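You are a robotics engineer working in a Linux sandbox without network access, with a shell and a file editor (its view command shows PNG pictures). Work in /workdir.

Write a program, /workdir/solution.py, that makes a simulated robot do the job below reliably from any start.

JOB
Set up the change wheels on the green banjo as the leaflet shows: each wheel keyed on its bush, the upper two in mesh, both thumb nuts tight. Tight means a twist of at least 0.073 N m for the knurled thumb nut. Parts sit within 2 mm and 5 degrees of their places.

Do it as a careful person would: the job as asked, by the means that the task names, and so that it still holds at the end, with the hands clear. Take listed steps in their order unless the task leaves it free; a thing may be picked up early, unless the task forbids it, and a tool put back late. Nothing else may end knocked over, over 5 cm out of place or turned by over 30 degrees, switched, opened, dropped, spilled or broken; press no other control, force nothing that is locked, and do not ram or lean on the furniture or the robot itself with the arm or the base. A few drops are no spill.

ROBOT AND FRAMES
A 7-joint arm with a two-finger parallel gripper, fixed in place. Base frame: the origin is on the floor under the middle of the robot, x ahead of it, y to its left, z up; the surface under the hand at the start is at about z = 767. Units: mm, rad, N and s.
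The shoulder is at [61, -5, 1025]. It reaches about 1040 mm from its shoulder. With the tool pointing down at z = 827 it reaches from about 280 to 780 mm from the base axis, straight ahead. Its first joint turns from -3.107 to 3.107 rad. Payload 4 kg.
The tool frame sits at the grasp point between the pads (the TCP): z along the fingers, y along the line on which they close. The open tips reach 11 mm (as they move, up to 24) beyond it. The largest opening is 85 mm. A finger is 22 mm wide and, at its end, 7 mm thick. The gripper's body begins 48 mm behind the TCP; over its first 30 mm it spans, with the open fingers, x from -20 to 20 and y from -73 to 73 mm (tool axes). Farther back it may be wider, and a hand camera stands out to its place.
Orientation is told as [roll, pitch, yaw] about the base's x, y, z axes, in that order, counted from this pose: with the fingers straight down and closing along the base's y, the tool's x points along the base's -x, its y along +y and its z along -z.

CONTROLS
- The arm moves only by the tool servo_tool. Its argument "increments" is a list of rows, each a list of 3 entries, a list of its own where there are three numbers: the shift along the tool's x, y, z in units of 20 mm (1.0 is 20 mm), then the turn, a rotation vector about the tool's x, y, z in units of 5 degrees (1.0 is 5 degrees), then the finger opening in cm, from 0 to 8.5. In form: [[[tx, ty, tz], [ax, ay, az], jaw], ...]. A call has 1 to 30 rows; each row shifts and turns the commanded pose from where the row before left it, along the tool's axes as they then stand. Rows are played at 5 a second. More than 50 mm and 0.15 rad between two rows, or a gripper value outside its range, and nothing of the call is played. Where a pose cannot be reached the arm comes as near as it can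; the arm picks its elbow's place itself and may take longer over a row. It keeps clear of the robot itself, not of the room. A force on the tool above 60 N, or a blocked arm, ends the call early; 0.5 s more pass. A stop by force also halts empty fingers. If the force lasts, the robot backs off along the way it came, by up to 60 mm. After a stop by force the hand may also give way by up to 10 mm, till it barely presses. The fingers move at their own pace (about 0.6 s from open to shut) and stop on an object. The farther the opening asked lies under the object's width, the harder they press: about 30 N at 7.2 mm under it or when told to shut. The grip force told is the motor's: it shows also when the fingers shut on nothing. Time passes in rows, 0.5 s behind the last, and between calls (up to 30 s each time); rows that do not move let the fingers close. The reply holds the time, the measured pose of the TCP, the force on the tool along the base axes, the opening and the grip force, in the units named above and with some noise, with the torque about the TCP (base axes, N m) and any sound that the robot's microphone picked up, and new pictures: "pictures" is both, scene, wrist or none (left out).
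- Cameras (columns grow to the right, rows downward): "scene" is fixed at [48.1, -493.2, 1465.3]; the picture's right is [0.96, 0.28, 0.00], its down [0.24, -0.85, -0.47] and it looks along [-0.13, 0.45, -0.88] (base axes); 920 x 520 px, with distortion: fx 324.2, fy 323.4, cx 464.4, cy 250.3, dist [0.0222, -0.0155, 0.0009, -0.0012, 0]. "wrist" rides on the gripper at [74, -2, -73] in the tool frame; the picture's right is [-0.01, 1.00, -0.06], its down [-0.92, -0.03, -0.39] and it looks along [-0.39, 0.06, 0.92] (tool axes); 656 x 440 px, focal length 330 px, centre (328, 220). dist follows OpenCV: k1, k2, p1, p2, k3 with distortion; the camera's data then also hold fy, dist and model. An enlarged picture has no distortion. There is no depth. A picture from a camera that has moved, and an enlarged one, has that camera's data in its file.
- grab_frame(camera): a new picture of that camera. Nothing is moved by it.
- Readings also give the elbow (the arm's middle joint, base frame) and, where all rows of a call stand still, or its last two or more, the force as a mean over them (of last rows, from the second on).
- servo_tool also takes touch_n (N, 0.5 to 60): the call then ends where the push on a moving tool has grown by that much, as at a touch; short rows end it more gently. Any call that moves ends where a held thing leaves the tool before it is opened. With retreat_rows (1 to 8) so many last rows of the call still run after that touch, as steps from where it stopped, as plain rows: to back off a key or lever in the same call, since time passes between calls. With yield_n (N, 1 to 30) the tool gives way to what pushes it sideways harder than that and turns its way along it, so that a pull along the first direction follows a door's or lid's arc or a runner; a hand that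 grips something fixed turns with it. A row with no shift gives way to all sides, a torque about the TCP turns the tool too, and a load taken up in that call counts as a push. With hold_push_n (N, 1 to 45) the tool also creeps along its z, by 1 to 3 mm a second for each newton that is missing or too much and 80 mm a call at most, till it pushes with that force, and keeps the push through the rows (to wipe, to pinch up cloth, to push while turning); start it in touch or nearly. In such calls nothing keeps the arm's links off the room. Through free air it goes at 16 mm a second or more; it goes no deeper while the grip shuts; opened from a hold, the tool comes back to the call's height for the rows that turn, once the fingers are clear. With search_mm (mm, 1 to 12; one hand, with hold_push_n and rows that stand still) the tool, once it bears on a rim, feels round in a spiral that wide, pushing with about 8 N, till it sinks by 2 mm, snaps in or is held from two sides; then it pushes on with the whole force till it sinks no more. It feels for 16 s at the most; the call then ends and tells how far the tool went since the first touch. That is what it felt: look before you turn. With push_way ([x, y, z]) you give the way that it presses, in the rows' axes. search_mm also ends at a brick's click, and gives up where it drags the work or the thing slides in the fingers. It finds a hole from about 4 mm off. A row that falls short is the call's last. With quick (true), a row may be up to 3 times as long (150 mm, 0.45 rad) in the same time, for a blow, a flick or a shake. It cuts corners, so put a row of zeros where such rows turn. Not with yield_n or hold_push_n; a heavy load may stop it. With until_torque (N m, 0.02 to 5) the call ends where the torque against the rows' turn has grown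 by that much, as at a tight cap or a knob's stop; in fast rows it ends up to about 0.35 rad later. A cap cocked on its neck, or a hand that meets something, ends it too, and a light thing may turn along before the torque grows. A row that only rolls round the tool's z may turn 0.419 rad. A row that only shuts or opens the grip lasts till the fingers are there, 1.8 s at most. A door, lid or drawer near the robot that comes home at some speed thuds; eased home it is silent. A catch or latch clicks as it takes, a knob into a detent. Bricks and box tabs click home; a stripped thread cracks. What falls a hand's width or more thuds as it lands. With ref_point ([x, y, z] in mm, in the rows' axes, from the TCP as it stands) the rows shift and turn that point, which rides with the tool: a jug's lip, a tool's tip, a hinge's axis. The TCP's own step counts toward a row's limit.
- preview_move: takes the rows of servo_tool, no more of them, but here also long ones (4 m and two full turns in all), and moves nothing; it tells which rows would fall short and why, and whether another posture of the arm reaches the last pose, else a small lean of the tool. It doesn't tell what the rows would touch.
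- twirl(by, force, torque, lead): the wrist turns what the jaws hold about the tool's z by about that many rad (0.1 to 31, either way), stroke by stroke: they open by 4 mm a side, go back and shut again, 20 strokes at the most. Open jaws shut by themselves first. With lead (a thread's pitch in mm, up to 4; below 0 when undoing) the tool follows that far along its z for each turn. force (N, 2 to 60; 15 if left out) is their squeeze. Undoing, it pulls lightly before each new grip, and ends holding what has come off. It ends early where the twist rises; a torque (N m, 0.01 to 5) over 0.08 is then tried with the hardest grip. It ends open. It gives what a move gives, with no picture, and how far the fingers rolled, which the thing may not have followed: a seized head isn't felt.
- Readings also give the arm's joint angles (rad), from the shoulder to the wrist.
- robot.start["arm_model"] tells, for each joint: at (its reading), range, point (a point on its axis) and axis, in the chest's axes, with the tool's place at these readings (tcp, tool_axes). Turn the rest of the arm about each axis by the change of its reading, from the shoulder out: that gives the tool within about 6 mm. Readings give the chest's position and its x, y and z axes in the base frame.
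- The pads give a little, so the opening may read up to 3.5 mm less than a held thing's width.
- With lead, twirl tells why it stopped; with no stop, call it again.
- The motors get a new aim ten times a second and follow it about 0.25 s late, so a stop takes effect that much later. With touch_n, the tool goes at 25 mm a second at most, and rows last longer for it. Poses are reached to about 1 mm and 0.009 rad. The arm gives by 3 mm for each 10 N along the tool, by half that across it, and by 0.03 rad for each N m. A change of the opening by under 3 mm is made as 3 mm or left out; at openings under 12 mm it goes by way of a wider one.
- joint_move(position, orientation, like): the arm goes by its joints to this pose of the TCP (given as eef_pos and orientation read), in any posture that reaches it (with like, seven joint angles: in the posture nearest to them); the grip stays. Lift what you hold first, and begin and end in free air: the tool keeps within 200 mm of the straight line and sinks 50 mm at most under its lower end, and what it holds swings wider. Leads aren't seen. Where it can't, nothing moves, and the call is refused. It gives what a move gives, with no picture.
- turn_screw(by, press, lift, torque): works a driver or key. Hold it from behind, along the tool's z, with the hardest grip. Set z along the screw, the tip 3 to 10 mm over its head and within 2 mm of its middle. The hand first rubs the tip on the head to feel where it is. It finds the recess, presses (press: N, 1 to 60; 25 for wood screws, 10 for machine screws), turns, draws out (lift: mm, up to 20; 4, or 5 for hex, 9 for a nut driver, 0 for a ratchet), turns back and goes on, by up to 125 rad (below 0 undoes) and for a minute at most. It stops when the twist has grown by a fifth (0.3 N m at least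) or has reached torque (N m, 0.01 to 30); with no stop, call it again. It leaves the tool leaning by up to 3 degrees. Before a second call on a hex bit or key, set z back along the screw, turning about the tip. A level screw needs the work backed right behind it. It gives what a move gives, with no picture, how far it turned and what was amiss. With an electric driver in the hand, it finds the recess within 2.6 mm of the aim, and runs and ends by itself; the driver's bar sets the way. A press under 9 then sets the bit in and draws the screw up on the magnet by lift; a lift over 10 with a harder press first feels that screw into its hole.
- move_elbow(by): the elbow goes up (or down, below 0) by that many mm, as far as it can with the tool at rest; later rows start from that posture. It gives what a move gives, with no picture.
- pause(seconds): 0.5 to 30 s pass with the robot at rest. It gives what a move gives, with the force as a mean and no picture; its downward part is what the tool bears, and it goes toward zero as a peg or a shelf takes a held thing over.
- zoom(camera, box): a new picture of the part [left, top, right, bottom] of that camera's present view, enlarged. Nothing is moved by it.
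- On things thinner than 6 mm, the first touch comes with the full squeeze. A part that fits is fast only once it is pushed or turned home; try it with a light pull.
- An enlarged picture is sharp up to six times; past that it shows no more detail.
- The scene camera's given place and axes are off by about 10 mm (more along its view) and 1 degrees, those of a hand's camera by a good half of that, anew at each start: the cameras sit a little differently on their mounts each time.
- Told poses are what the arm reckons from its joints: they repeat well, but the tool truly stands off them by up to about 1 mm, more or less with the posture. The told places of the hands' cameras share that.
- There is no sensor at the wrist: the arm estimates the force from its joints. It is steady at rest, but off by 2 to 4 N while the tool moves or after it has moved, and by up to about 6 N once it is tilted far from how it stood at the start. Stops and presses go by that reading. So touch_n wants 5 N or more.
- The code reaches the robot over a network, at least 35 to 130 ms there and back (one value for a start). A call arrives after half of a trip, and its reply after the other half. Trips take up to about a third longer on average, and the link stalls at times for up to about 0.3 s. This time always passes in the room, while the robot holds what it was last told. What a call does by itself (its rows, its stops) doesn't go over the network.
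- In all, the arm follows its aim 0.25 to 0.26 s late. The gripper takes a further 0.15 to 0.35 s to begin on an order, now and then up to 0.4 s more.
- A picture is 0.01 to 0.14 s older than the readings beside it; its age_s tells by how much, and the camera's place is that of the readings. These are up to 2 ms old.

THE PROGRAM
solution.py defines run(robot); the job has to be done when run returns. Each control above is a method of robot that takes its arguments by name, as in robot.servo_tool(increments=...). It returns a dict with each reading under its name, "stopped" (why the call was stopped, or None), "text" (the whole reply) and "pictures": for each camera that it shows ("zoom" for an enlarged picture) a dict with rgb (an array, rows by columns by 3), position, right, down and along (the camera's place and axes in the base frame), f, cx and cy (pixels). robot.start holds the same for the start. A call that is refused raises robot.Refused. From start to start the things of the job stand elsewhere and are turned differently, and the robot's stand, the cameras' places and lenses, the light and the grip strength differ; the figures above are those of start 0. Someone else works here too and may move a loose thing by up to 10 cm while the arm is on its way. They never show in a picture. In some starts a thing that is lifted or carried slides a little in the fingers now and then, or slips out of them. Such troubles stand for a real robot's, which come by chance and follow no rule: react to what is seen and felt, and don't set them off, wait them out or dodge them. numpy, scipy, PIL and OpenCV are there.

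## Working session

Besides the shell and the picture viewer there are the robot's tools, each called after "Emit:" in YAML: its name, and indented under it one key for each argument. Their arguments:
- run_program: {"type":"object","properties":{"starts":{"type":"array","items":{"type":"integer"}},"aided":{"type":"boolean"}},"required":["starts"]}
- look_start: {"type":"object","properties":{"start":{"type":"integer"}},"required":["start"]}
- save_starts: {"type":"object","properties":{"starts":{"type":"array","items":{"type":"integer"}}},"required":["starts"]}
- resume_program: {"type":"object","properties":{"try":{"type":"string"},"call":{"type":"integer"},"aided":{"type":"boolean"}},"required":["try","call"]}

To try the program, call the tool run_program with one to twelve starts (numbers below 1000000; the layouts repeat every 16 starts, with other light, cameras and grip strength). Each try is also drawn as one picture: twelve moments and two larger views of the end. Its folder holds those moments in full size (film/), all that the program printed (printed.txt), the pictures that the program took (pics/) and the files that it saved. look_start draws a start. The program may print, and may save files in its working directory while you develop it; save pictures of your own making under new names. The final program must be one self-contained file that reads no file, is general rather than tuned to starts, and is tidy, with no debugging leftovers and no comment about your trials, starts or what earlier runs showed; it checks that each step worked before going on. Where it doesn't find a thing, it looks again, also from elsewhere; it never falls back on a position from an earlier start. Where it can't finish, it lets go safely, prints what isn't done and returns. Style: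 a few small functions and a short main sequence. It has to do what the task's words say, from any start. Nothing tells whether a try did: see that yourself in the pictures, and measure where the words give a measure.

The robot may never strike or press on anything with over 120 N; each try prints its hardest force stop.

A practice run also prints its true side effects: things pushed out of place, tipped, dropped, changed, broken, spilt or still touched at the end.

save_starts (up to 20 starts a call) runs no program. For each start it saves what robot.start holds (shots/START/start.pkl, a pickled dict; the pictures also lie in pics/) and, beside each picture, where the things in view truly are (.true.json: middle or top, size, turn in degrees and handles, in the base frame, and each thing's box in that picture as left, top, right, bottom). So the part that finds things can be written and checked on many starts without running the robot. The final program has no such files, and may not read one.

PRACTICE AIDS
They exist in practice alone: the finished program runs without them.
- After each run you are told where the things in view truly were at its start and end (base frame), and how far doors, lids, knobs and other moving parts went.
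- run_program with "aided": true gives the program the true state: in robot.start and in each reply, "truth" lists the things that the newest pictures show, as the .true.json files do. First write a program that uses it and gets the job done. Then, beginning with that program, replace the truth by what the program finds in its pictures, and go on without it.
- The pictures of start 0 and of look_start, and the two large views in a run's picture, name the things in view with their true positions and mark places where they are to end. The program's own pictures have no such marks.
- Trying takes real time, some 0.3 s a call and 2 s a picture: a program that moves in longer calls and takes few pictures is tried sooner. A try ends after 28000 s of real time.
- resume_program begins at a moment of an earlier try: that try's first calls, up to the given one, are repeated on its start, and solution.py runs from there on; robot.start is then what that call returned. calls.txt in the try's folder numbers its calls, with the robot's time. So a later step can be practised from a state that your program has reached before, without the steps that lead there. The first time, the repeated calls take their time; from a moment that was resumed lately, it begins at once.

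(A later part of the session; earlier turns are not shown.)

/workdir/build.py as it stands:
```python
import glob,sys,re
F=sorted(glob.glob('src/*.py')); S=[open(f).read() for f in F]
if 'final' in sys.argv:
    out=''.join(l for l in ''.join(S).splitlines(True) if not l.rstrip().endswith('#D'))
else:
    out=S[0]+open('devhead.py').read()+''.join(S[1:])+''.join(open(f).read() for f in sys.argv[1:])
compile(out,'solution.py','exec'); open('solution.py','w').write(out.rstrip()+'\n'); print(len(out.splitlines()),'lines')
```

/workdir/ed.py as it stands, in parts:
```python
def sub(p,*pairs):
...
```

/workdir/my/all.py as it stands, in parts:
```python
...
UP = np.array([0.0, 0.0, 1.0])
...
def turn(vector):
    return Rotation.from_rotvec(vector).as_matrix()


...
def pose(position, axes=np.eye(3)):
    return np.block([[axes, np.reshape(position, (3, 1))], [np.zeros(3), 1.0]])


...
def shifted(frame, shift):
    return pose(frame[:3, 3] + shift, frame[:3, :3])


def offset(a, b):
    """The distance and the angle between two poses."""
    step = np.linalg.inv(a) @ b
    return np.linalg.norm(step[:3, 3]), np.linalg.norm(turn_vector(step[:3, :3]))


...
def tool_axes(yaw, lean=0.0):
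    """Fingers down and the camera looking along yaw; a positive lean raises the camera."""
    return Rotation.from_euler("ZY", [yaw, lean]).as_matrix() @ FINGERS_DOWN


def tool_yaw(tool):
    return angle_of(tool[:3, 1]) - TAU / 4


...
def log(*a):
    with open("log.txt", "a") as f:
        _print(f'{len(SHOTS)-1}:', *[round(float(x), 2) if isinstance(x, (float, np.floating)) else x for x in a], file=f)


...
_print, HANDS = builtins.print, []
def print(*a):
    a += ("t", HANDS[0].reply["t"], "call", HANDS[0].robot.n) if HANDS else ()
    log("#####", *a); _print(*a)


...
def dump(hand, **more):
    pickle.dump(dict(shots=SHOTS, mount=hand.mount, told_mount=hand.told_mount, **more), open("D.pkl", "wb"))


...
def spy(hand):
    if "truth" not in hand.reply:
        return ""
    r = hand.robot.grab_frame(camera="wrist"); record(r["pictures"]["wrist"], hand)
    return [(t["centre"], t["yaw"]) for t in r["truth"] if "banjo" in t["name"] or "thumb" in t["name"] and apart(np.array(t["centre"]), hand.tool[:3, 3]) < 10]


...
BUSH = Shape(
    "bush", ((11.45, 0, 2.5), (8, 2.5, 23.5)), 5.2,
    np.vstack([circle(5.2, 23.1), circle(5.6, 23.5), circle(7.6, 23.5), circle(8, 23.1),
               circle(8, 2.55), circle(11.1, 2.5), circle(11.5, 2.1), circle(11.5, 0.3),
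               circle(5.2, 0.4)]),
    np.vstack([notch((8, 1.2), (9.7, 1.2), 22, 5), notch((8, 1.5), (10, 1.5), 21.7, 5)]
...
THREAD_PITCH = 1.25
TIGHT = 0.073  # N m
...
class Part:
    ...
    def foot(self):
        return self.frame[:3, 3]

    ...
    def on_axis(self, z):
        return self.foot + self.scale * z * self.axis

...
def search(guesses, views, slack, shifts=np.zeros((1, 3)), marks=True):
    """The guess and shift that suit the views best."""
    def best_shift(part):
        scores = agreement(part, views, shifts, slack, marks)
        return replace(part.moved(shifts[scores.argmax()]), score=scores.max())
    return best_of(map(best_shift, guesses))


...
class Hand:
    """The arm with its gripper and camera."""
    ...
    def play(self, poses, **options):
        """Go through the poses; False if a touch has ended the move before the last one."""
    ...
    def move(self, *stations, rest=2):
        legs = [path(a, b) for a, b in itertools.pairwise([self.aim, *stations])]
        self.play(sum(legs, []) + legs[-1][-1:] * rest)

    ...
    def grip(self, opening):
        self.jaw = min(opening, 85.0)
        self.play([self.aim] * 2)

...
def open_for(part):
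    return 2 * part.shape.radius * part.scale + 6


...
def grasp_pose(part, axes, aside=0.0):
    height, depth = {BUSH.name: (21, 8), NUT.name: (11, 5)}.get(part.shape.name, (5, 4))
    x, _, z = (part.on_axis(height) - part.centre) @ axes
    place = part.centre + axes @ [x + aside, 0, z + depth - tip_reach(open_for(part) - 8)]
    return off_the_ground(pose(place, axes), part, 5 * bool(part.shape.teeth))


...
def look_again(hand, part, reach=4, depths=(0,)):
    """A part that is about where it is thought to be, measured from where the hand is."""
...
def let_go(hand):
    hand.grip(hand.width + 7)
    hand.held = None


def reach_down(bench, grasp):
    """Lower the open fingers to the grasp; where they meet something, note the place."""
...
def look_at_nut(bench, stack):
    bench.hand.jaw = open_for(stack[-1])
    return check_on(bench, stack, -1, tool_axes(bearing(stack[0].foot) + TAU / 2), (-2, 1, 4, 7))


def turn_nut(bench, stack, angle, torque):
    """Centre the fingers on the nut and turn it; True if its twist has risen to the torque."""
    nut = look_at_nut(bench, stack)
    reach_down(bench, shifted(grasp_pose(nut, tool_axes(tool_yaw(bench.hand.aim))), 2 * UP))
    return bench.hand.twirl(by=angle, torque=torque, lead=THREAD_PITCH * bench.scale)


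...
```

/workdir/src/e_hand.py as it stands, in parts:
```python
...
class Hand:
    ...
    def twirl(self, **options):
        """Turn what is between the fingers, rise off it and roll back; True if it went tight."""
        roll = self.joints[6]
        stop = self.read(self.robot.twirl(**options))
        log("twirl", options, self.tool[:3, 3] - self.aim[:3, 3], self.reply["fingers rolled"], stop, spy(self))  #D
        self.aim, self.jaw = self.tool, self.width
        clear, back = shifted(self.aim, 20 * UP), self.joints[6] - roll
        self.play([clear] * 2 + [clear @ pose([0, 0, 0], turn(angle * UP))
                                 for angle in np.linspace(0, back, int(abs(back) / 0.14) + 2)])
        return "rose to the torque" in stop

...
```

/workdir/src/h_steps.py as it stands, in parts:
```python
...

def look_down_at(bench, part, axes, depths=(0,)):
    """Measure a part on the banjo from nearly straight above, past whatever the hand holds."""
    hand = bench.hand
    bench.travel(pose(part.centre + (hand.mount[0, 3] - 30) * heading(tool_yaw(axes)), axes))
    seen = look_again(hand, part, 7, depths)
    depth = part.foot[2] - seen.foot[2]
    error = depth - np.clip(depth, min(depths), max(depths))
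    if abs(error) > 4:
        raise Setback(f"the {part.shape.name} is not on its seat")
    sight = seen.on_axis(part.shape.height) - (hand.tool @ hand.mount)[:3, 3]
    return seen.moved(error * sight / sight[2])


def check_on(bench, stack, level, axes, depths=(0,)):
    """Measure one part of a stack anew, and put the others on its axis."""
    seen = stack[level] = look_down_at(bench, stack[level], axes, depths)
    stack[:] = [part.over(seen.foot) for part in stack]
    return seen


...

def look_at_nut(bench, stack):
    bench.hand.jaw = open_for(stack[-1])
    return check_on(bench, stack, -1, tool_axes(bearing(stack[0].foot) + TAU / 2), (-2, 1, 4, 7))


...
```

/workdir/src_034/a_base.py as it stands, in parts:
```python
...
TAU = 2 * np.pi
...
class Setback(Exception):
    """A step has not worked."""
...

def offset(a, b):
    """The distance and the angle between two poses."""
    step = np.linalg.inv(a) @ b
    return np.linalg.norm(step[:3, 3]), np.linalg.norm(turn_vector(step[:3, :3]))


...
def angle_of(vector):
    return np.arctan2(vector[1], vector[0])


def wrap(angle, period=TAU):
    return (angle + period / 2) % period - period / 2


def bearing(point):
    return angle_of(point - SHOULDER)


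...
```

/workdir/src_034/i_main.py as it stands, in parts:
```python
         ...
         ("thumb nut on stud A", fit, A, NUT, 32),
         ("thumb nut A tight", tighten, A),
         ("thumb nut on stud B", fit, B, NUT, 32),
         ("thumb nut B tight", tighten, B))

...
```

Emit:
run_program:
  starts: [0,102]
  aided: true

```text
start 0: the program ran to its end; ended at 976 s after 480 calls; force stops 0; side effects: none; picture: runs/036_start0/film.png
truly, at the start (base frame, mm): gear banjo middle [567.0, 85.0, 796.0], turned 26.0 degrees; keyed bush middle [703.0, -272.0, 779.0], turned -142.0 degrees; keyed bush middle [570.0, -135.0, 791.0], turned -37.0 degrees; thirty tooth wheel middle [500.0, 313.0, 784.0], turned 10.0 degrees; twenty-four tooth wheel middle [592.0, -85.0, 784.0], turned -163.0 degrees; twenty tooth wheel middle [705.0, 186.0, 784.0], turned 58.0 degrees; thirty-six tooth wheel middle [704.0, 324.0, 784.0], turned -30.0 degrees; knurled thumb nut middle [611.0, -203.0, 787.0], turned 1.0 degrees; knurled thumb nut middle [619.0, -305.0, 775.0], turned -48.0 degrees; bush and nut board middle [652.0, -156.0, 777.0], turned -76.0 degrees; thirty-three tooth wheel middle [721.0, -139.0, 784.0], turned -70.0 degrees; change wheel train leaflet middle [894.0, 34.0, 914.0], turned -87.0 degrees; twenty-seven tooth wheel middle [554.0, 223.0, 784.0], turned -72.0 degrees
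truly, at the end (base frame, mm): gear banjo middle [568.0, 82.0, 796.0], turned 27.0 degrees; keyed bush middle [703.0, -272.0, 779.0], turned -142.0 degrees; keyed bush middle [555.0, 75.0, 801.0], turned -3.0 degrees; thirty tooth wheel middle [500.0, 313.0, 784.0], turned 10.0 degrees; twenty-four tooth wheel middle [592.0, -85.0, 784.0], turned -163.0 degrees; twenty tooth wheel middle [705.0, 186.0, 784.0], turned 58.0 degrees; thirty-six tooth wheel middle [704.0, 324.0, 784.0], turned -30.0 degrees; knurled thumb nut middle [555.0, 75.0, 822.0], turned 67.0 degrees; knurled thumb nut middle [619.0, -305.0, 775.0], turned -48.0 degrees; twenty-seven tooth wheel middle [554.0, 223.0, 784.0], turned -72.0 degrees; change wheel board middle [597.0, 276.0, 776.0], turned -86.0 degrees; bush and nut board middle [652.0, -156.0, 777.0], turned -76.0 degrees; thirty-three tooth wheel middle [721.0, -139.0, 784.0], turned -70.0 degrees; change wheel train leaflet middle [894.0, 34.0, 914.0], turned -87.0 degrees
The wheels are set up. t 975.7 call 480

start 102: the program ran to its end; ended at 1160 s after 547 calls; force stops 0; side effects: none; picture: runs/036_start102/film.png
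truly, at the start (base frame, mm): gear banjo middle [397.0, -508.0, 712.0], turned -59.0 degrees; keyed bush middle [206.0, -706.0, 708.0], turned -37.0 degrees; keyed bush middle [114.0, -682.0, 708.0], turned -132.0 degrees; thirty tooth wheel middle [510.0, -354.0, 701.0], turned -53.0 degrees; twenty-four tooth wheel middle [151.0, -617.0, 701.0], turned 79.0 degrees; twenty tooth wheel middle [501.0, -457.0, 701.0], turned -33.0 degrees; thirty-six tooth wheel middle [630.0, -374.0, 701.0], turned 10.0 degrees; knurled thumb nut middle [214.0, -744.0, 704.0], turned -127.0 degrees; knurled thumb nut middle [225.0, -579.0, 704.0], turned 154.0 degrees; twenty-seven tooth wheel middle [466.0, -391.0, 701.0], turned -115.0 degrees; change wheel board middle [528.0, -383.0, 694.0], turned -129.0 degrees
truly, at the end (base frame, mm): gear banjo middle [370.0, -495.0, 712.0], turned 173.0 degrees; keyed bush middle [383.0, -497.0, 716.0], turned -157.0 degrees; keyed bush middle [114.0, -682.0, 708.0], turned -132.0 degrees; thirty tooth wheel middle [510.0, -354.0, 701.0], turned -53.0 degrees; twenty-four tooth wheel middle [151.0, -617.0, 701.0], turned 79.0 degrees; twenty tooth wheel middle [501.0, -457.0, 701.0], turned -33.0 degrees; thirty-six tooth wheel middle [630.0, -374.0, 701.0], turned 10.0 degrees; knurled thumb nut middle [214.0, -744.0, 704.0], turned -127.0 degrees; knurled thumb nut middle [383.0, -497.0, 736.0], turned 0.0 degrees; twenty-seven tooth wheel middle [466.0, -391.0, 701.0], turned -115.0 degrees; change wheel board middle [528.0, -383.0, 694.0], turned -129.0 degrees; bush and nut board middle [216.0, -650.0, 694.0], turned -126.0 degrees; thirty-three tooth wheel middle [269.0, -689.0, 701.0], turned -120.0 degrees
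The wheels are set up. t 1159.6 call 547
```

```bash
cd /workdir && cat > tw.py <<'E'
import re,sys
for r in sys.argv[1:]:
    print('==',r); out=''
    for l in open(f'runs/{r}/log.txt'):
        if ': twirl' in l:
            o=eval(re.search(r'\{.*\}',l)[0].replace('np.float64','')); t=eval(l[l.index('[(['):])
            if len(t)<2: continue
            out+=('\n' if o['by']<0 or o['by']>5 and 'rose' not in l else '')+f"({o['by']:.2g},{o.get('torque',0):.3f}){(t[1][1]-t[0][1])%360:.0f}{'*' if 'rose' in l else ''}/b{t[0][1]:.0f}  "
    print(out)
E
python tw.py 036_start0 036_start102; grep -h "text" runs/036_start0/log.txt | head -3
```

```text
== 036_start0

(20,0.029)193/b26  
(20,0.029)353/b26  (20,0.029)57*/b26  (0.1,0.109)50/b27  (0.1,0.109)45/b27  (0.1,0.109)39/b27  (0.1,0.109)39*/b27  
(-0.6,0.000)74/b27  (0.1,0.045)68/b27  (0.1,0.045)62/b27  (0.1,0.045)57/b27  (0.1,0.045)52*/b27  (0.1,0.110)46/b27  (0.1,0.110)41/b27  (0.1,0.110)40*/b27  
(-0.6,0.000)74/b27  (0.1,0.060)68/b27  (0.1,0.060)63/b27  (0.1,0.060)57/b27  (0.1,0.060)52/b27  (0.1,0.060)46*/b27  (0.1,0.110)40/b27  (0.1,0.110)40*/b27  
(-0.6,0.000)74/b27  (0.1,0.075)68/b27  (0.1,0.075)63/b27  (0.1,0.075)57/b27  (0.1,0.075)51/b27  (0.1,0.075)46/b27  (0.1,0.075)40/b27  (0.1,0.075)41*/b27  (0.1,0.110)40*/b27  
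(-0.6,0.000)74/b27  (0.1,0.090)69/b27  (0.1,0.090)63/b27  (0.1,0.090)57/b27  (0.1,0.090)52/b27  (0.1,0.090)46/b27  (0.1,0.090)40/b27  (0.1,0.090)40*/b27  (0.1,0.110)40*/b27  
== 036_start102

(20,0.029)354/b-59  
(20,0.029)167/b-59  (20,0.029)202*/b-59  (0.1,0.109)197/b-59  (0.1,0.109)191/b-59  (0.1,0.109)190*/b-65  
(-0.6,0.000)225/b-65  (0.1,0.045)219/b-65  (0.1,0.045)213/b-65  (0.1,0.045)208/b-65  (0.1,0.045)202/b-65  (0.1,0.045)196*/b-65  (0.1,0.110)190/b-65  (0.1,0.110)190*/b-71  
(-0.6,0.000)224/b-71  (0.1,0.060)219/b-71  (0.1,0.060)214/b-71  (0.1,0.060)209/b-71  (0.1,0.060)203/b-71  (0.1,0.060)198/b-71  (0.1,0.060)192/b-71  (0.1,0.060)190*/b-74  (0.1,0.110)190*/b-76  
(-0.6,0.000)225/b-76  (0.1,0.075)219/b-76  (0.1,0.075)213/b-76  (0.1,0.075)208/b-76  (0.1,0.075)202/b-76  (0.1,0.075)197/b-76  (0.1,0.075)191/b-76  (0.1,0.075)190*/b-76  (0.1,0.110)188/b-84  (0.1,0.110)188/b-90  (0.1,0.110)188/b-96  (0.1,0.110)187/b-106  (0.1,0.110)188/b-112  (0.1,0.110)187/b-123  (0.1,0.110)188/b-134  (0.1,0.110)188/b-140  (0.1,0.110)187/b-150  
(-0.6,0.000)221/b-150  (0.1,0.090)216/b-150  (0.1,0.090)210/b-150  (0.1,0.090)204/b-150  (0.1,0.090)199/b-150  (0.1,0.090)193/b-150  (0.1,0.090)188/b-150  (0.1,0.090)188/b-156  (0.1,0.090)189*/b-167  (0.1,0.110)188/b-177  (0.1,0.110)187*/b173  
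102: text ft_force: [0.2, 1.1, 3.1] | mean force: [0.17, 1.08, 3.17] | ft_torque: [-0.11, 0.01, 0.03] | strokes: 2 | stopped: the twist at the wrist rose to the torque asked for
108: text ft_force: [0.1, 1.8, 0.9] | mean force: [0.03, 1.75, 0.87] | ft_torque: [-0.26, -0.25, -0.09] | strokes: 2 | stopped: the twist at the wrist rose to the torque asked for
120: text ft_force: [0.4, 2.3, 0.7] | mean force: [0.32, 2.31, 0.62] | ft_torque: [-0.42, -0.11, 0.01] | strokes: 2 | stopped: the twist at the wrist rose to the torque asked for
```

```bash
cd /workdir && cat > x9.py <<'E'


def grab(bench, press):
    hand = bench.hand; nut = look_at_nut(bench, bench.stacks[0])
    reach_down(bench, shifted(grasp_pose(nut, tool_axes(tool_yaw(hand.aim))), 2 * UP))
    hand.grip(0); hand.move(shifted(hand.aim, -press * UP)); log("pressed", hand.reply["ft_force"], hand.tool[2, 3] - hand.aim[2, 3])


def roll(hand, angle, n, **o):
    a = hand.tool
    try:
        hand.play([hand.aim @ pose([0, 0, 0], turn(x * UP)) for x in np.linspace(0, angle, n + 1)[1:]], **o); stop = ""
    except Setback as e:
        stop = "rose " + str(e)[:90]
    log("twirl", dict(by=angle, torque=o.get("until_torque", 9)), np.degrees(offset(a, hand.tool)[1]), hand.reply["ft_torque"][2], stop, spy(hand))


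def probe(bench):
    st, hand = bench.stacks[0], bench.hand
    for limit in (0.08, 0.11):
        turn_nut(bench, st, -0.25, 0.5)
        for _ in range(6):
            grab(bench, 4)
            if hand.twirl(by=0.1, torque=limit, force=30):
                break
        grab(bench, 4); roll(hand, 0.07, 4); let_go(hand); log("twirl", dict(by=0), spy(hand))
    for limit in (0.12, 0.16, 0.2, 0.25):
        turn_nut(bench, st, -0.35, 0.5)
        grab(bench, 4); roll(hand, 0.56, 28, until_torque=limit); roll(hand, 0.04, 2); let_go(hand); log("twirl", dict(by=0), spy(hand))


_run = run


def twirl(self, _t=Hand.twirl, **o):
    if o["by"] < 0: o = dict(by=o["by"])
    return _t(self, **o)


Hand.twirl = twirl


def run(robot):
    global STEPS
    STEPS = [STEPS[0], STEPS[1], STEPS[7], STEPS[8], ("probe", probe)]
    try:
        _run(robot)
    except Exception:
        import traceback
        log(traceback.format_exc()); _print("CRASH", traceback.format_exc()[-250:])
    finally:
        dump(HANDS[0])
E
python build.py x9.py
```

```text
1597 lines
```

Emit:
run_program:
  starts: [0,102,107]
  aided: true

```text
start 0: the program ran to its end; ended at 793 s after 408 calls; force stops 0; side effects: none; picture: runs/037_start0/film.png
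truly, at the start (base frame, mm): gear banjo middle [567.0, 85.0, 796.0], turned 26.0 degrees; keyed bush middle [703.0, -272.0, 779.0], turned -142.0 degrees; keyed bush middle [570.0, -135.0, 791.0], turned -37.0 degrees; thirty tooth wheel middle [500.0, 313.0, 784.0], turned 10.0 degrees; twenty-four tooth wheel middle [592.0, -85.0, 784.0], turned -163.0 degrees; twenty tooth wheel middle [705.0, 186.0, 784.0], turned 58.0 degrees; thirty-six tooth wheel middle [704.0, 324.0, 784.0], turned -30.0 degrees; knurled thumb nut middle [611.0, -203.0, 787.0], turned 1.0 degrees; knurled thumb nut middle [619.0, -305.0, 775.0], turned -48.0 degrees; bush and nut board middle [652.0, -156.0, 777.0], turned -76.0 degrees; thirty-three tooth wheel middle [721.0, -139.0, 784.0], turned -70.0 degrees; change wheel train leaflet middle [894.0, 34.0, 914.0], turned -87.0 degrees; twenty-seven tooth wheel middle [554.0, 223.0, 784.0], turned -72.0 degrees
truly, at the end (base frame, mm): gear banjo middle [568.0, 83.0, 796.0], turned 27.0 degrees; keyed bush middle [703.0, -272.0, 779.0], turned -142.0 degrees; keyed bush middle [555.0, 76.0, 801.0], turned -4.0 degrees; thirty tooth wheel middle [500.0, 313.0, 784.0], turned 10.0 degrees; twenty-four tooth wheel middle [592.0, -85.0, 784.0], turned -163.0 degrees; twenty tooth wheel middle [705.0, 186.0, 784.0], turned 58.0 degrees; knurled thumb nut middle [555.0, 77.0, 822.0], turned -22.0 degrees; knurled thumb nut middle [619.0, -305.0, 775.0], turned -48.0 degrees; twenty-seven tooth wheel middle [554.0, 223.0, 784.0], turned -72.0 degrees; change wheel board middle [597.0, 276.0, 776.0], turned -86.0 degrees; bush and nut board middle [652.0, -156.0, 777.0], turned -76.0 degrees; thirty-three tooth wheel middle [721.0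, -139.0, 784.0], turned -70.0 degrees; change wheel train leaflet middle [894.0, 34.0, 914.0], turned -87.0 degrees
The wheels are set up. t 793.1 call 408

start 102: the program ran to its end; ended at 821 s after 407 calls; force stops 0; side effects: none; picture: runs/037_start102/film.png
truly, at the start (base frame, mm): gear banjo middle [397.0, -508.0, 712.0], turned -59.0 degrees; keyed bush middle [206.0, -706.0, 708.0], turned -37.0 degrees; keyed bush middle [114.0, -682.0, 708.0], turned -132.0 degrees; thirty tooth wheel middle [510.0, -354.0, 701.0], turned -53.0 degrees; twenty-four tooth wheel middle [151.0, -617.0, 701.0], turned 79.0 degrees; twenty tooth wheel middle [501.0, -457.0, 701.0], turned -33.0 degrees; thirty-six tooth wheel middle [630.0, -374.0, 701.0], turned 10.0 degrees; knurled thumb nut middle [214.0, -744.0, 704.0], turned -127.0 degrees; knurled thumb nut middle [225.0, -579.0, 704.0], turned 154.0 degrees; twenty-seven tooth wheel middle [466.0, -391.0, 701.0], turned -115.0 degrees; change wheel board middle [528.0, -383.0, 694.0], turned -129.0 degrees
truly, at the end (base frame, mm): gear banjo middle [391.0, -510.0, 712.0], turned -74.0 degrees; keyed bush middle [387.0, -497.0, 716.0], turned -44.0 degrees; keyed bush middle [114.0, -682.0, 708.0], turned -132.0 degrees; thirty tooth wheel middle [510.0, -354.0, 701.0], turned -53.0 degrees; twenty-four tooth wheel middle [151.0, -617.0, 701.0], turned 79.0 degrees; twenty tooth wheel middle [501.0, -457.0, 701.0], turned -33.0 degrees; thirty-six tooth wheel middle [630.0, -374.0, 701.0], turned 10.0 degrees; knurled thumb nut middle [214.0, -744.0, 704.0], turned -127.0 degrees; knurled thumb nut middle [387.0, -497.0, 736.0], turned 115.0 degrees; twenty-seven tooth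 wheel middle [466.0, -391.0, 701.0], turned -115.0 degrees; change wheel board middle [528.0, -383.0, 694.0], turned -129.0 degrees; bush and nut board middle [216.0, -650.0, 694.0], turned -126.0 degrees; thirty-three tooth wheel middle [269.0, -689.0, 701.0], turned -120.0 degrees
The wheels are set up. t 820.7 call 407

start 107: the program ran to its end; ended at 914 s after 460 calls; force stops 0; side effects: none; picture: runs/037_start107/film.png
truly, at the start (base frame, mm): gear banjo middle [451.0, -446.0, 735.0], turned -25.0 degrees; keyed bush middle [303.0, -529.0, 731.0], turned 31.0 degrees; keyed bush middle [330.0, -501.0, 731.0], turned -129.0 degrees; thirty tooth wheel middle [666.0, -272.0, 725.0], turned -179.0 degrees; twenty-four tooth wheel middle [402.0, -551.0, 725.0], turned 68.0 degrees; twenty tooth wheel middle [673.0, -398.0, 725.0], turned 175.0 degrees; thirty-six tooth wheel middle [754.0, -310.0, 725.0], turned -141.0 degrees; knurled thumb nut middle [471.0, -595.0, 728.0], turned -14.0 degrees; knurled thumb nut middle [337.0, -604.0, 728.0], turned 144.0 degrees; twenty-seven tooth wheel middle [591.0, -317.0, 725.0], turned -108.0 degrees; change wheel board middle [652.0, -300.0, 717.0], turned -122.0 degrees
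truly, at the end (base frame, mm): gear banjo middle [447.0, -452.0, 735.0], turned -43.0 degrees; keyed bush middle [276.0, -625.0, 731.0], turned 31.0 degrees; keyed bush middle [437.0, -443.0, 740.0], turned 167.0 degrees; thirty tooth wheel middle [666.0, -272.0, 725.0], turned -179.0 degrees; twenty-four tooth wheel middle [402.0, -551.0, 725.0], turned 68.0 degrees; twenty tooth wheel middle [673.0, -398.0, 725.0], turned 175.0 degrees; thirty-six tooth wheel middle [754.0, -310.0, 725.0], turned -141.0 degrees; knurled thumb nut middle [471.0, -595.0, 728.0], turned -14.0 degrees; knurled thumb nut middle [437.0, -443.0, 759.0], turned 130.0 degrees; twenty-seven tooth wheel middle [591.0, -317.0, 725.0], turned -108.0 degrees; bush and nut board middle [364.0, -614.0, 718.0], turned -116.0 degrees; change wheel board middle [652.0, -300.0, 717.0], turned -122.0 degrees; thirty-three tooth wheel middle [423.0, -642.0, 725.0], turned -110.0 degrees
Setback at bush on stud A: the bush is not where it was t 196.5 call 138
The wheels are set up. t 913.5 call 460
```

```bash
cd /workdir && python tw.py 037_start0 037_start102 037_start107; for s in 0 102 107; do grep -h pressed runs/037_start$s/log.txt | head -4 | tr '\n' ' '; echo; grep -hE "'by': 0.(56|04|07)|crack|!" runs/037_start$s/log.txt | sed 's/\[(.*//' | cut -c1-130; done
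```

```text
== 037_start0

(20,0.029)291/b26  
(20,0.029)84/b27  (20,0.029)326*/b27  (0.1,0.109)321/b27  (0.1,0.109)315/b27  (0.1,0.109)309/b27  (0.1,0.109)311*/b26  
(-0.25,0.000)325/b26  (0.1,0.080)319/b27  (0.1,0.080)313/b27  (0.1,0.080)309*/b27  (0.07,9.000)308/b27  (0,0.000)308/b27  
(-0.25,0.000)322/b27  (0.1,0.110)317/b27  (0.1,0.110)311/b27  (0.1,0.110)310*/b27  (0.07,9.000)308/b27  (0,0.000)308/b27  
(-0.35,0.000)328/b27  (0.56,0.120)327*/b27  (0.04,9.000)324/b27  (0,0.000)324/b27  
(-0.35,0.000)344/b27  (0.56,0.160)343*/b27  (0.04,9.000)341/b27  (0,0.000)341/b27  
(-0.35,0.000)1/b27  (0.56,0.200)329*/b27  (0.04,9.000)327/b27  (0,0.000)327/b27  
(-0.35,0.000)347/b27  (0.56,0.250)313/b27  (0.04,9.000)311/b27  (0,0.000)311/b27  
== 037_start102

(20,0.029)353/b-59  
(20,0.029)165/b-59  (20,0.029)203*/b-59  (0.1,0.109)197/b-59  (0.1,0.109)191/b-59  (0.1,0.109)190*/b-65  
(-0.25,0.000)204/b-65  (0.1,0.080)199/b-65  (0.1,0.080)193/b-65  (0.1,0.080)187/b-65  (0.1,0.080)189*/b-71  (0.07,9.000)187/b-71  (0,0.000)188/b-71  
(-0.25,0.000)202/b-71  (0.1,0.110)196/b-71  (0.1,0.110)190/b-71  (0.1,0.110)190*/b-74  (0.07,9.000)187/b-74  (0,0.000)187/b-74  
(-0.35,0.000)207/b-74  (0.56,0.120)206*/b-74  (0.04,9.000)204/b-74  (0,0.000)204/b-74  
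(-0.35,0.000)224/b-74  (0.56,0.160)194/b-74  (0.04,9.000)191/b-74  (0,0.000)191/b-74  
(-0.35,0.000)211/b-74  (0.56,0.200)202*/b-74  (0.04,9.000)200/b-74  (0,0.000)200/b-74  
(-0.35,0.000)219/b-74  (0.56,0.250)190/b-74  (0.04,9.000)189/b-74  (0,0.000)189/b-74  
== 037_start107

(20,0.029)343/b-25  
(20,0.029)332/b-25  (20,0.029)192*/b-25  (0.1,0.109)187/b-25  (0.1,0.109)181/b-25  (0.1,0.109)176/b-25  (0.1,0.109)174*/b-25  
(-0.25,0.000)189/b-25  (0.1,0.080)183/b-25  (0.1,0.080)177*/b-26  (0.07,9.000)172/b-25  (0,0.000)172/b-25  
(-0.25,0.000)187/b-25  (0.1,0.110)181/b-25  (0.1,0.110)176/b-25  (0.1,0.110)174*/b-25  (0.07,9.000)172/b-25  (0,0.000)172/b-25  
(-0.35,0.000)192/b-25  (0.56,0.120)173*/b-26  (0.04,9.000)172/b-27  (0,0.000)173/b-28  
(-0.35,0.000)193/b-28  (0.56,0.160)179*/b-28  (0.04,9.000)177/b-28  (0,0.000)177/b-28  
(-0.35,0.000)197/b-28  (0.56,0.200)172/b-32  (0.04,9.000)172/b-33  (0,0.000)172/b-33  
(-0.35,0.000)192/b-33  (0.56,0.250)172/b-40  (0.04,9.000)173/b-43  (0,0.000)173/b-43  
95: pressed [-2.5, -0.7, 8.7] 3.98 97: pressed [-3.5, 2.5, 8.9] 3.97 99: pressed [-2.9, 0.6, 7.5] 3.91 101: pressed [-3.6, 0.0, 8.2] 4.11 
102: twirl {'by': 0.07, 'torque': 9} 3.85 -0.03  
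113: twirl {'by': 0.07, 'torque': 9} 3.73 0.22  
117:    ! ft_force: [-0.7, 1.1, 0.3] | ft_torque: [-0.09, -0.28, 0.03] | stopped in row 3: the torque grew by the amount asked
118: twirl {'by': 0.56, 'torque': 0.12} 1.04 0.03 rose stopped in row 3: the torque grew by the amount asked; the commanded pose i
119: twirl {'by': 0.04, 'torque': 9} 2.06 0.04  
123:    ! ft_force: [1.1, 1.2, 0.2] | ft_torque: [-0.26, -0.07, 0.04] | stopped in row 3: the torque grew by the amount asked
124: twirl {'by': 0.56, 'torque': 0.16} 1.55 0.04 rose stopped in row 3: the torque grew by the amount asked; the commanded pose i
125: twirl {'by': 0.04, 'torque': 9} 2.06 0.01  
129:    ! ft_force: [-1.5, 0.4, -0.9] | ft_torque: [-0.03, -0.58, 0.2] | stopped in row 28: the torque grew by the amount asked
130: twirl {'by': 0.56, 'torque': 0.2} 32.1 0.2 rose stopped in row 28: the torque grew by the amount asked; the commanded pose is
131: twirl {'by': 0.04, 'torque': 9} 2.24 0.07  
136: twirl {'by': 0.56, 'torque': 0.25} 32.15 0.05  
137: twirl {'by': 0.04, 'torque': 9} 2.01 0.14  
93: pressed [-1.3, 1.1, 5.6] 3.67 95: pressed [-1.6, 1.7, 6.6] 3.98 97: pressed [-0.4, 1.3, 3.6] 3.04 99: pressed [-1.1, 2.5, 6.4] 3.77 
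102: twirl {'by': 0.07, 'torque': 9} 3.67 0.02  
113: twirl {'by': 0.07, 'torque': 9} 3.8 0.23  
117:    ! ft_force: [-0.6, -0.3, -1.0] | ft_torque: [-0.08, -0.29, 0.1] | stopped in row 3: the torque grew by the amount asked
118: twirl {'by': 0.56, 'torque': 0.12} 1.2 0.1 rose stopped in row 3: the torque grew by the amount asked; the commanded pose is 
119: twirl {'by': 0.04, 'torque': 9} 2.29 0.26  
124: twirl {'by': 0.56, 'torque': 0.16} 31.69 0.01  
125: twirl {'by': 0.04, 'torque': 9} 2.64 0.0  
129:    ! ft_force: [0.4, -0.3, 1.3] | ft_torque: [-0.17, -0.15, 0.13] | stopped in row 10: the torque grew by the amount asked
130: twirl {'by': 0.56, 'torque': 0.2} 9.51 0.13 rose stopped in row 10: the torque grew by the amount asked; the commanded pose i
131: twirl {'by': 0.04, 'torque': 9} 2.01 0.19  
136: twirl {'by': 0.56, 'torque': 0.25} 31.69 -0.02  
137: twirl {'by': 0.04, 'torque': 9} 2.24 0.09  
126: pressed [-2.9, -0.4, 7.3] 4.76 128: pressed [-2.6, -2.1, 5.9] 4.04 130: pressed [-1.8, 0.2, 7.2] 4.43 135: pressed [-1.0, -0.1, 3.5] 3.5 
131: twirl {'by': 0.07, 'torque': 9} 3.84 0.11  
142: twirl {'by': 0.07, 'torque': 9} 3.45 0.2  
146:    ! ft_force: [0.8, -2.9, 4.0] | ft_torque: [0.59, 0.02, 0.06] | stopped in row 19: the torque grew by the amount asked
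147: twirl {'by': 0.56, 'torque': 0.12} 20.28 0.06 rose stopped in row 19: the torque grew by the amount asked; the commanded pose
148: twirl {'by': 0.04, 'torque': 9} 1.83 0.27  
152:    ! ft_force: [0.4, -2.3, 0.0] | ft_torque: [0.49, 0.19, 0.0] | stopped in row 14: the torque grew by the amount asked
153: twirl {'by': 0.56, 'torque': 0.16} 14.15 0.0 rose stopped in row 14: the torque grew by the amount asked; the commanded pose 
154: twirl {'by': 0.04, 'torque': 9} 2.01 0.17  
159: twirl {'by': 0.56, 'torque': 0.2} 31.68 0.16  
160: twirl {'by': 0.04, 'torque': 9} 2.54 0.11  
165: twirl {'by': 0.56, 'torque': 0.25} 31.4 0.16  
166: twirl {'by': 0.04, 'torque': 9} 2.65 0.18  
```

```bash
cd /workdir && cat > e1.py <<'E'
from ed import sub
sub('src/a_base.py',
("def offset(a, b):","def rolled(frame, angle):\n    return frame @ pose([0, 0, 0], turn(angle * UP))\n\n\ndef offset(a, b):"))
sub('src/e_hand.py',
(("        self.play([clear] * 2 + [clear @","        return \"rose"),
"""        angles = np.linspace(0, back, int(abs(back) / 0.14) + 2)
        self.play([clear] * 2 + [rolled(clear, angle) for angle in angles])
"""))
sub('src/h_steps.py',
("def look_down_at(bench, part, axes, depths=(0,)):","def look_down_at(bench, part, axes, depths=(0,), reach=7):"),
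("look_again(hand, part, 7, depths)","look_again(hand, part, reach, depths)"),
("def check_on(bench, stack, level, axes, depths=(0,)):","def check_on(bench, stack, level, axes, **leeway):"),
("look_down_at(bench, stack[level], axes, depths)","look_down_at(bench, stack[level], axes, **leeway)"),
(("def look_at_nut(",None),
'''# ---------------------------------------------------------------- tightening

def look_at_top(bench, stack, **leeway):
    return check_on(bench, stack, -1, tool_axes(bearing(stack[0].foot) + TAU / 2), **leeway)


def look_at_nut(bench, stack):
    bench.hand.jaw = open_for(stack[-1])
    return look_at_top(bench, stack, depths=(-2, 1, 4, 7))


def banjo_heading(bench):
    a, b = (look_at_top(bench, stack, reach=12).foot for stack in bench.stacks)
    log("heading", np.degrees(angle_of(b - a)))  #D
    return angle_of(b - a)


def reach_nut(bench, stack):
    """Centre the open fingers on the nut's head."""
    nut = look_at_nut(bench, stack)
    reach_down(bench, shifted(grasp_pose(nut, tool_axes(tool_yaw(bench.hand.aim))), 2 * UP))


def turn_nut(bench, stack, angle, torque):
    """Turn the nut by up to the angle; True if its twist has risen to the torque."""
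    reach_nut(bench, stack)
    return bench.hand.twirl(by=angle, torque=torque, lead=THREAD_PITCH * bench.scale)


def nip_up(bench, stack, angle):
    """Give the nut a slow last turn, pressing down lightly to hold the banjo on the bench."""
    hand = bench.hand
    reach_nut(bench, stack)
    hand.grip(0)
    hand.move(shifted(hand.aim, -5 * UP))
    hand.play([rolled(hand.aim, roll) for roll in np.arange(0, angle + 0.01, 0.02)])
    let_go(hand)
    log("twirl", dict(by=angle), spy(hand))  #D


def run_down(bench, index):
    """Spin the nut down till its twist begins to rise."""
    stack = bench.stacks[index]
    if not any(turn_nut(bench, stack, 20, 0.4 * TIGHT) for _ in range(8)):
        raise Setback("the thumb nut does not run down")
    if look_at_nut(bench, stack).foot[2] > stack[0].on_axis(BUSH.height)[2] + 4:
        raise Setback("the thumb nut binds before it is down")
    log("nut left", stack[-1].foot[2] - stack[0].on_axis(BUSH.height)[2])  #D


def tighten(bench, index):
    """Make short turns till the nut holds against the full twist or takes the banjo along."""
    stack, before = bench.stacks[index], banjo_heading(bench)
    for _ in range(8):
        if turn_nut(bench, stack, 0.1, 1.5 * TIGHT):
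            return nip_up(bench, stack, 0.08)
        if wrap(before - banjo_heading(bench)) > 0.08:
            return nip_up(bench, stack, 0.24)
    raise Setback("the thumb nut would not go tight")


'''))
sub('src/i_main.py',
('         ("thumb nut A tight"','         ("thumb nut A down", run_down, A),\n         ("thumb nut A tight"'),
('         ("thumb nut B tight"','         ("thumb nut B down", run_down, B),\n         ("thumb nut B tight"'))
E
python e1.py; cat > x8.py <<'E'


def extra(bench):
    for st in bench.stacks:
        banjo_heading(bench); nip_up(bench, st, 0.06)


_run = run


def run(robot):
    global STEPS
    STEPS = list(STEPS) + [("extra", extra)]
    try:
        _run(robot)
    except Exception:
        import traceback
        log(traceback.format_exc()); _print("CRASH", traceback.format_exc()[-250:])
    finally:
        dump(HANDS[0])
E
python build.py x8.py
```

```text
1606 lines
```

Emit:
run_program:
  starts: [102,106,110,97,99]
  aided: true

```text
start 102: the program ran to its end; ended at 1870 s after 969 calls; force stops 0; side effects: none; picture: runs/038_start102/film.png
truly, at the start (base frame, mm): gear banjo middle [397.0, -508.0, 712.0], turned -59.0 degrees; keyed bush middle [206.0, -706.0, 708.0], turned -37.0 degrees; keyed bush middle [114.0, -682.0, 708.0], turned -132.0 degrees; thirty tooth wheel middle [510.0, -354.0, 701.0], turned -53.0 degrees; twenty-four tooth wheel middle [151.0, -617.0, 701.0], turned 79.0 degrees; twenty tooth wheel middle [501.0, -457.0, 701.0], turned -33.0 degrees; thirty-six tooth wheel middle [630.0, -374.0, 701.0], turned 10.0 degrees; knurled thumb nut middle [214.0, -744.0, 704.0], turned -127.0 degrees; knurled thumb nut middle [225.0, -579.0, 704.0], turned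 154.0 degrees; twenty-seven tooth wheel middle [466.0, -391.0, 701.0], turned -115.0 degrees; change wheel board middle [528.0, -383.0, 694.0], turned -129.0 degrees
truly, at the end (base frame, mm): gear banjo middle [395.0, -510.0, 712.0], turned -69.0 degrees; thirty tooth wheel middle [391.0, -497.0, 713.0], turned -36.0 degrees; twenty-four tooth wheel middle [390.0, -497.0, 722.0], turned -30.0 degrees; thirty-six tooth wheel middle [406.0, -537.0, 722.0], turned -99.0 degrees; knurled thumb nut middle [406.0, -538.0, 736.0], turned -97.0 degrees; knurled thumb nut middle [390.0, -497.0, 736.0], turned 118.0 degrees; twenty-seven tooth wheel middle [466.0, -391.0, 701.0], turned -115.0 degrees; change wheel board middle [528.0, -383.0, 694.0], turned -129.0 degrees; bush and nut board middle [216.0, -650.0, 694.0], turned -126.0 degrees; thirty-three tooth wheel middle [269.0, -689.0, 701.0], turned -120.0 degrees
Setback at 30 tooth wheel on stud A: stopped in row 4: the held thing left the tool; the commanded pose is now the measured one t 334.9 call 212
Setback at 36 tooth wheel on stud B, in mesh: stopped in row 11: the held thing left the tool; the commanded pose is now the measured one t 655.6 call 414
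Setback at 36 tooth wheel on stud B, in mesh: stopped in row 12: the held thing left the tool; the commanded pose is now the measured one t 900.6 call 559
The wheels are set up. t 1869.6 call 969

start 106: the program ran to its end; ended at 4290 s after 2624 calls; force stops 0; side effects: none; picture: runs/038_start106/film.png
truly, at the start (base frame, mm): gear banjo middle [472.0, -398.0, 802.0], turned -157.0 degrees; keyed bush middle [438.0, -557.0, 797.0], turned 62.0 degrees; keyed bush middle [235.0, -590.0, 797.0], turned -16.0 degrees; thirty tooth wheel middle [672.0, -137.0, 790.0], turned -147.0 degrees; twenty-four tooth wheel middle [269.0, -535.0, 790.0], turned -13.0 degrees; twenty tooth wheel middle [715.0, -320.0, 790.0], turned -48.0 degrees; thirty-six tooth wheel middle [758.0, -202.0, 790.0], turned -45.0 degrees; knurled thumb nut middle [284.0, -670.0, 794.0], turned 62.0 degrees; knurled thumb nut middle [455.0, -592.0, 794.0], turned 110.0 degrees; twenty-seven tooth wheel middle [602.0, -257.0, 790.0], turned -120.0 degrees; change wheel board middle [670.0, -253.0, 782.0], turned -134.0 degrees
truly, at the end (base frame, mm): gear banjo middle [472.0, -398.0, 802.0], turned -157.0 degrees; keyed bush middle [486.0, -392.0, 807.0], turned 22.0 degrees; keyed bush middle [442.0, -411.0, 807.0], turned 23.0 degrees; thirty tooth wheel middle [485.0, -392.0, 803.0], turned 23.0 degrees; twenty-four tooth wheel middle [269.0, -535.0, 790.0], turned -13.0 degrees; thirty-six tooth wheel middle [758.0, -202.0, 790.0], turned -45.0 degrees; knurled thumb nut middle [284.0, -670.0, 794.0], turned 62.0 degrees; knurled thumb nut middle [455.0, -592.0, 794.0], turned 110.0 degrees; twenty-seven tooth wheel middle [602.0, -257.0,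 790.0], turned -120.0 degrees; change wheel board middle [670.0, -253.0, 782.0], turned -134.0 degrees
Setback at 20 tooth wheel on stud B: stopped in row 2: the held thing left the tool; the commanded pose is now the measured one t 381.3 call 248
Setback at 20 tooth wheel on stud B: no loose 20 tooth wheel is in sight t 1051.7 call 645
Setback at 20 tooth wheel on stud B: no loose 20 tooth wheel is in sight t 1719.7 call 1044
Setback at 20 tooth wheel on stud B: no loose 20 tooth wheel is in sight t 2366.8 call 1439
Setback at 20 tooth wheel on stud B: no loose 20 tooth wheel is in sight t 3002.5 call 1832
Setback at 20 tooth wheel on stud B: no loose 20 tooth wheel is in sight t 3650.4 call 2226
Setback at 20 tooth wheel on stud B: no loose 20 tooth wheel is in sight t 4282.0 call 2622
Not done: 20 tooth wheel on stud B; 24 tooth wheel on stud A; 36 tooth wheel on stud B, in mesh; thumb nut on stud A; thumb nut A down; thumb nut A tight; thumb nut on stud B; thumb nut B down; thumb nut B tight; extra t 4290.4 call 2624

start 110: the program ran to its end; ended at 1290 s after 586 calls; force stops 0; side effects: none; picture: runs/038_start110/film.png
truly, at the start (base frame, mm): gear banjo middle [475.0, -329.0, 681.0], turned -95.0 degrees; keyed bush middle [326.0, -531.0, 678.0], turned -66.0 degrees; keyed bush middle [350.0, -503.0, 678.0], turned 113.0 degrees; thirty tooth wheel middle [609.0, -131.0, 671.0], turned 127.0 degrees; twenty-four tooth wheel middle [451.0, -487.0, 671.0], turned 176.0 degrees; twenty tooth wheel middle [617.0, -233.0, 671.0], turned -158.0 degrees; thirty-six tooth wheel middle [704.0, -213.0, 671.0], turned 5.0 degrees; knurled thumb nut middle [325.0, -593.0, 674.0], turned 89.0 degrees; knurled thumb nut middle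 [486.0, -513.0, 674.0], turned -37.0 degrees; twenty-seven tooth wheel middle [561.0, -206.0, 671.0], turned -109.0 degrees; change wheel board middle [620.0, -191.0, 664.0], turned -123.0 degrees
truly, at the end (base frame, mm): gear banjo middle [480.0, -335.0, 681.0], turned -110.0 degrees; thirty tooth wheel middle [484.0, -323.0, 682.0], turned -53.0 degrees; twenty-four tooth wheel middle [484.0, -323.0, 692.0], turned -57.0 degrees; thirty-six tooth wheel middle [469.0, -363.0, 692.0], turned 100.0 degrees; knurled thumb nut middle [484.0, -323.0, 705.0], turned 72.0 degrees; knurled thumb nut middle [470.0, -363.0, 705.0], turned -51.0 degrees; twenty-seven tooth wheel middle [561.0, -206.0, 671.0], turned -109.0 degrees; bush and nut board middle [373.0, -518.0, 664.0], turned -137.0 degrees; change wheel board middle [620.0, -191.0, 664.0], turned -123.0 degrees; thirty-three tooth wheel middle [416.0, -565.0, 671.0], turned -131.0 degrees; change wheel train leaflet middle [674.0, -514.0, 778.0], turned -131.0 degrees
The wheels are set up. t 1290.4 call 586

start 97: the program ran to its end; ended at 1236 s after 755 calls; force stops 0; side effects: none; picture: runs/038_start97/film.png
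truly, at the start (base frame, mm): gear banjo middle [543.0, 146.0, 717.0], turned 14.0 degrees; keyed bush middle [550.0, -31.0, 713.0], turned 57.0 degrees; keyed bush middle [547.0, -104.0, 713.0], turned -93.0 degrees; thirty tooth wheel middle [562.0, 405.0, 707.0], turned 167.0 degrees; twenty-four tooth wheel middle [625.0, -115.0, 707.0], turned -122.0 degrees; twenty tooth wheel middle [622.0, 329.0, 707.0], turned 24.0 degrees; thirty-six tooth wheel middle [636.0, 401.0, 707.0], turned 83.0 degrees; knurled thumb nut middle [728.0, -4.0, 710.0], turned -179.0 degrees; knurled thumb nut middle [565.0, -156.0, 710.0], turned 95.0 degrees; bush and nut board middle [642.0, -102.0, 699.0], turned -84.0 degrees; thirty-three tooth wheel middle [707.0, -95.0, 707.0], turned -78.0 degrees; change wheel train leaflet middle [870.0, 83.0, 815.0], turned -83.0 degrees; twenty-seven tooth wheel middle [517.0, 281.0, 707.0], turned -77.0 degrees
truly, at the end (base frame, mm): gear banjo middle [543.0, 145.0, 717.0], turned 14.0 degrees; keyed bush middle [530.0, 142.0, 722.0], turned 134.0 degrees; keyed bush middle [428.0, 150.0, 702.0], turned -69.0 degrees; thirty tooth wheel middle [562.0, 405.0, 707.0], turned 167.0 degrees; twenty tooth wheel middle [622.0, 329.0, 707.0], turned 24.0 degrees; thirty-six tooth wheel middle [636.0, 401.0, 707.0], turned 83.0 degrees; knurled thumb nut middle [728.0, -4.0, 710.0], turned -179.0 degrees; knurled thumb nut middle [565.0, -156.0, 710.0], turned 95.0 degrees; twenty-seven tooth wheel middle [517.0, 281.0, 707.0], turned -77.0 degrees; change wheel board middle [562.0, 326.0, 699.0], turned -91.0 degrees; bush and nut board middle [642.0, -102.0, 699.0], turned -84.0 degrees; thirty-three tooth wheel middle [707.0,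 -95.0, 707.0], turned -78.0 degrees
Setback at bush on stud A: stopped in row 8: the held thing left the tool; the commanded pose is now the measured one t 214.9 call 145
Setback at bush on stud B: stopped in row 4: the held thing left the tool; the commanded pose is now the measured one t 447.6 call 283
Setback at bush on stud B: the fingers met something on their way down t 562.6 call 357
Setback at bush on stud B: the fingers met something on their way down t 678.6 call 430
Setback at bush on stud B: the fingers met something on their way down t 793.4 call 503
Setback at bush on stud B: the bush could not be gripped squarely t 948.2 call 589
Setback at bush on stud B: stopped in row 13: the held thing left the tool; the commanded pose is now the measured one t 1076.9 call 666
Setback at bush on stud B: stopped in row 30: the held thing left the tool; the commanded pose is now the measured one t 1232.6 call 752
Not done: bush on stud B; 30 tooth wheel on stud A; 20 tooth wheel on stud B; 24 tooth wheel on stud A; 36 tooth wheel on stud B, in mesh; thumb nut on stud A; thumb nut A down; thumb nut A tight; thumb nut on stud B; thumb nut B down; thumb nut B tight; extra t 1236.5 call 755

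start 99: the program ran to its end; ended at 1407 s after 683 calls; force stops 0; side effects: none; picture: runs/038_start99/film.png
truly, at the start (base frame, mm): gear banjo middle [543.0, 107.0, 724.0], turned -176.0 degrees; keyed bush middle [521.0, 11.0, 720.0], turned 33.0 degrees; keyed bush middle [681.0, -8.0, 720.0], turned -40.0 degrees; thirty tooth wheel middle [501.0, 381.0, 714.0], turned 40.0 degrees; twenty-four tooth wheel middle [567.0, -96.0, 714.0], turned -84.0 degrees; twenty tooth wheel middle [588.0, 369.0, 714.0], turned -170.0 degrees; thirty-six tooth wheel middle [627.0, 383.0, 714.0], turned -180.0 degrees; knurled thumb nut middle [667.0, -126.0, 717.0], turned 101.0 degrees; knurled thumb nut middle [495.0, -106.0, 717.0], turned 120.0 degrees; bush and nut board middle [596.0, -58.0, 707.0], turned -98.0 degrees; thirty-three tooth wheel middle [659.0, -68.0, 714.0], turned -92.0 degrees
truly, at the end (base frame, mm): gear banjo middle [547.0, 106.0, 724.0], turned 168.0 degrees; thirty tooth wheel middle [560.0, 104.0, 725.0], turned -20.0 degrees; twenty-four tooth wheel middle [560.0, 104.0, 734.0], turned -21.0 degrees; thirty-six tooth wheel middle [518.0, 112.0, 734.0], turned -10.0 degrees; knurled thumb nut middle [518.0, 112.0, 748.0], turned 129.0 degrees; knurled thumb nut middle [560.0, 104.0, 748.0], turned 159.0 degrees; twenty-seven tooth wheel middle [525.0, 250.0, 714.0], turned -67.0 degrees; bush and nut board middle [596.0, -58.0, 707.0], turned -98.0 degrees; change wheel board middle [560.0, 301.0, 706.0], turned -81.0 degrees; thirty-three tooth wheel middle [659.0, -68.0, 714.0], turned -92.0 degrees; change wheel train leaflet middle [828.0, 111.0, 825.0], turned -83.0 degrees
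Setback at 24 tooth wheel on stud A: the fingers have missed the 24 tooth wheel t 481.6 call 310
The wheels are set up. t 1407.4 call 683
```

```bash
cd /workdir && python tw.py 038_start{102,106,110,97,99} | tr '\n' ' ' | sed 's/==/\n==/g; s/(20,0.029)[0-9]*\/b[-0-9]* *//g; s/(0.1,0.109)//g'; echo; for s in 102 106 110 97 99; do grep -hE "heading|nut left|crack" runs/038_start$s/log.txt | awk '{printf "%s%s ", ($2=="nut"?"| gap ":""), $NF}'; echo; done
```

```text
== 038_start102  (20,0.029)203*/b-60  198/b-60  192/b-60  190*/b-65  (0.08,0.000)187/b-66   (20,0.029)345*/b-66  339/b-67  334/b-67  333*/b-68  (0.08,0.000)331/b-68  (0.06,0.000)188/b-69  (0.06,0.000)332/b-69   
== 038_start106  
== 038_start110  (20,0.029)198*/b-95  193/b-95  187/b-95  183*/b-97  (0.08,0.000)181/b-99   (20,0.029)80*/b-99  74/b-99  69/b-99  63/b-99  63*/b-105  (0.08,0.000)59/b-105  (0.06,0.000)181/b-107  (0.06,0.000)59/b-110   
== 038_start97  
== 038_start99  (20,0.029)8*/b-176  3/b-176  357/b-176  352/b-176  352*/b179  (0.08,0.000)351/b177   (20,0.029)339*/b177  334/b177  328/b177  323/b177  322*/b172  (0.08,0.000)321/b170  (0.06,0.000)351/b168  (0.06,0.000)321/b168   
| gap 1.9 -59.9 -60.01 -59.77 | gap 1.78 -66.44 -66.66 -67.32 -68.29 -68.65 

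| gap 1.77 -95.34 -94.78 -95.15 | gap 1.79 -99.55 -99.05 -99.49 -99.18 -104.83 -107.34 

| gap 1.6 -176.41 -176.23 -176.31 -176.77 | gap 1.88 176.76 176.87 177.47 177.06 169.95 167.87 
```

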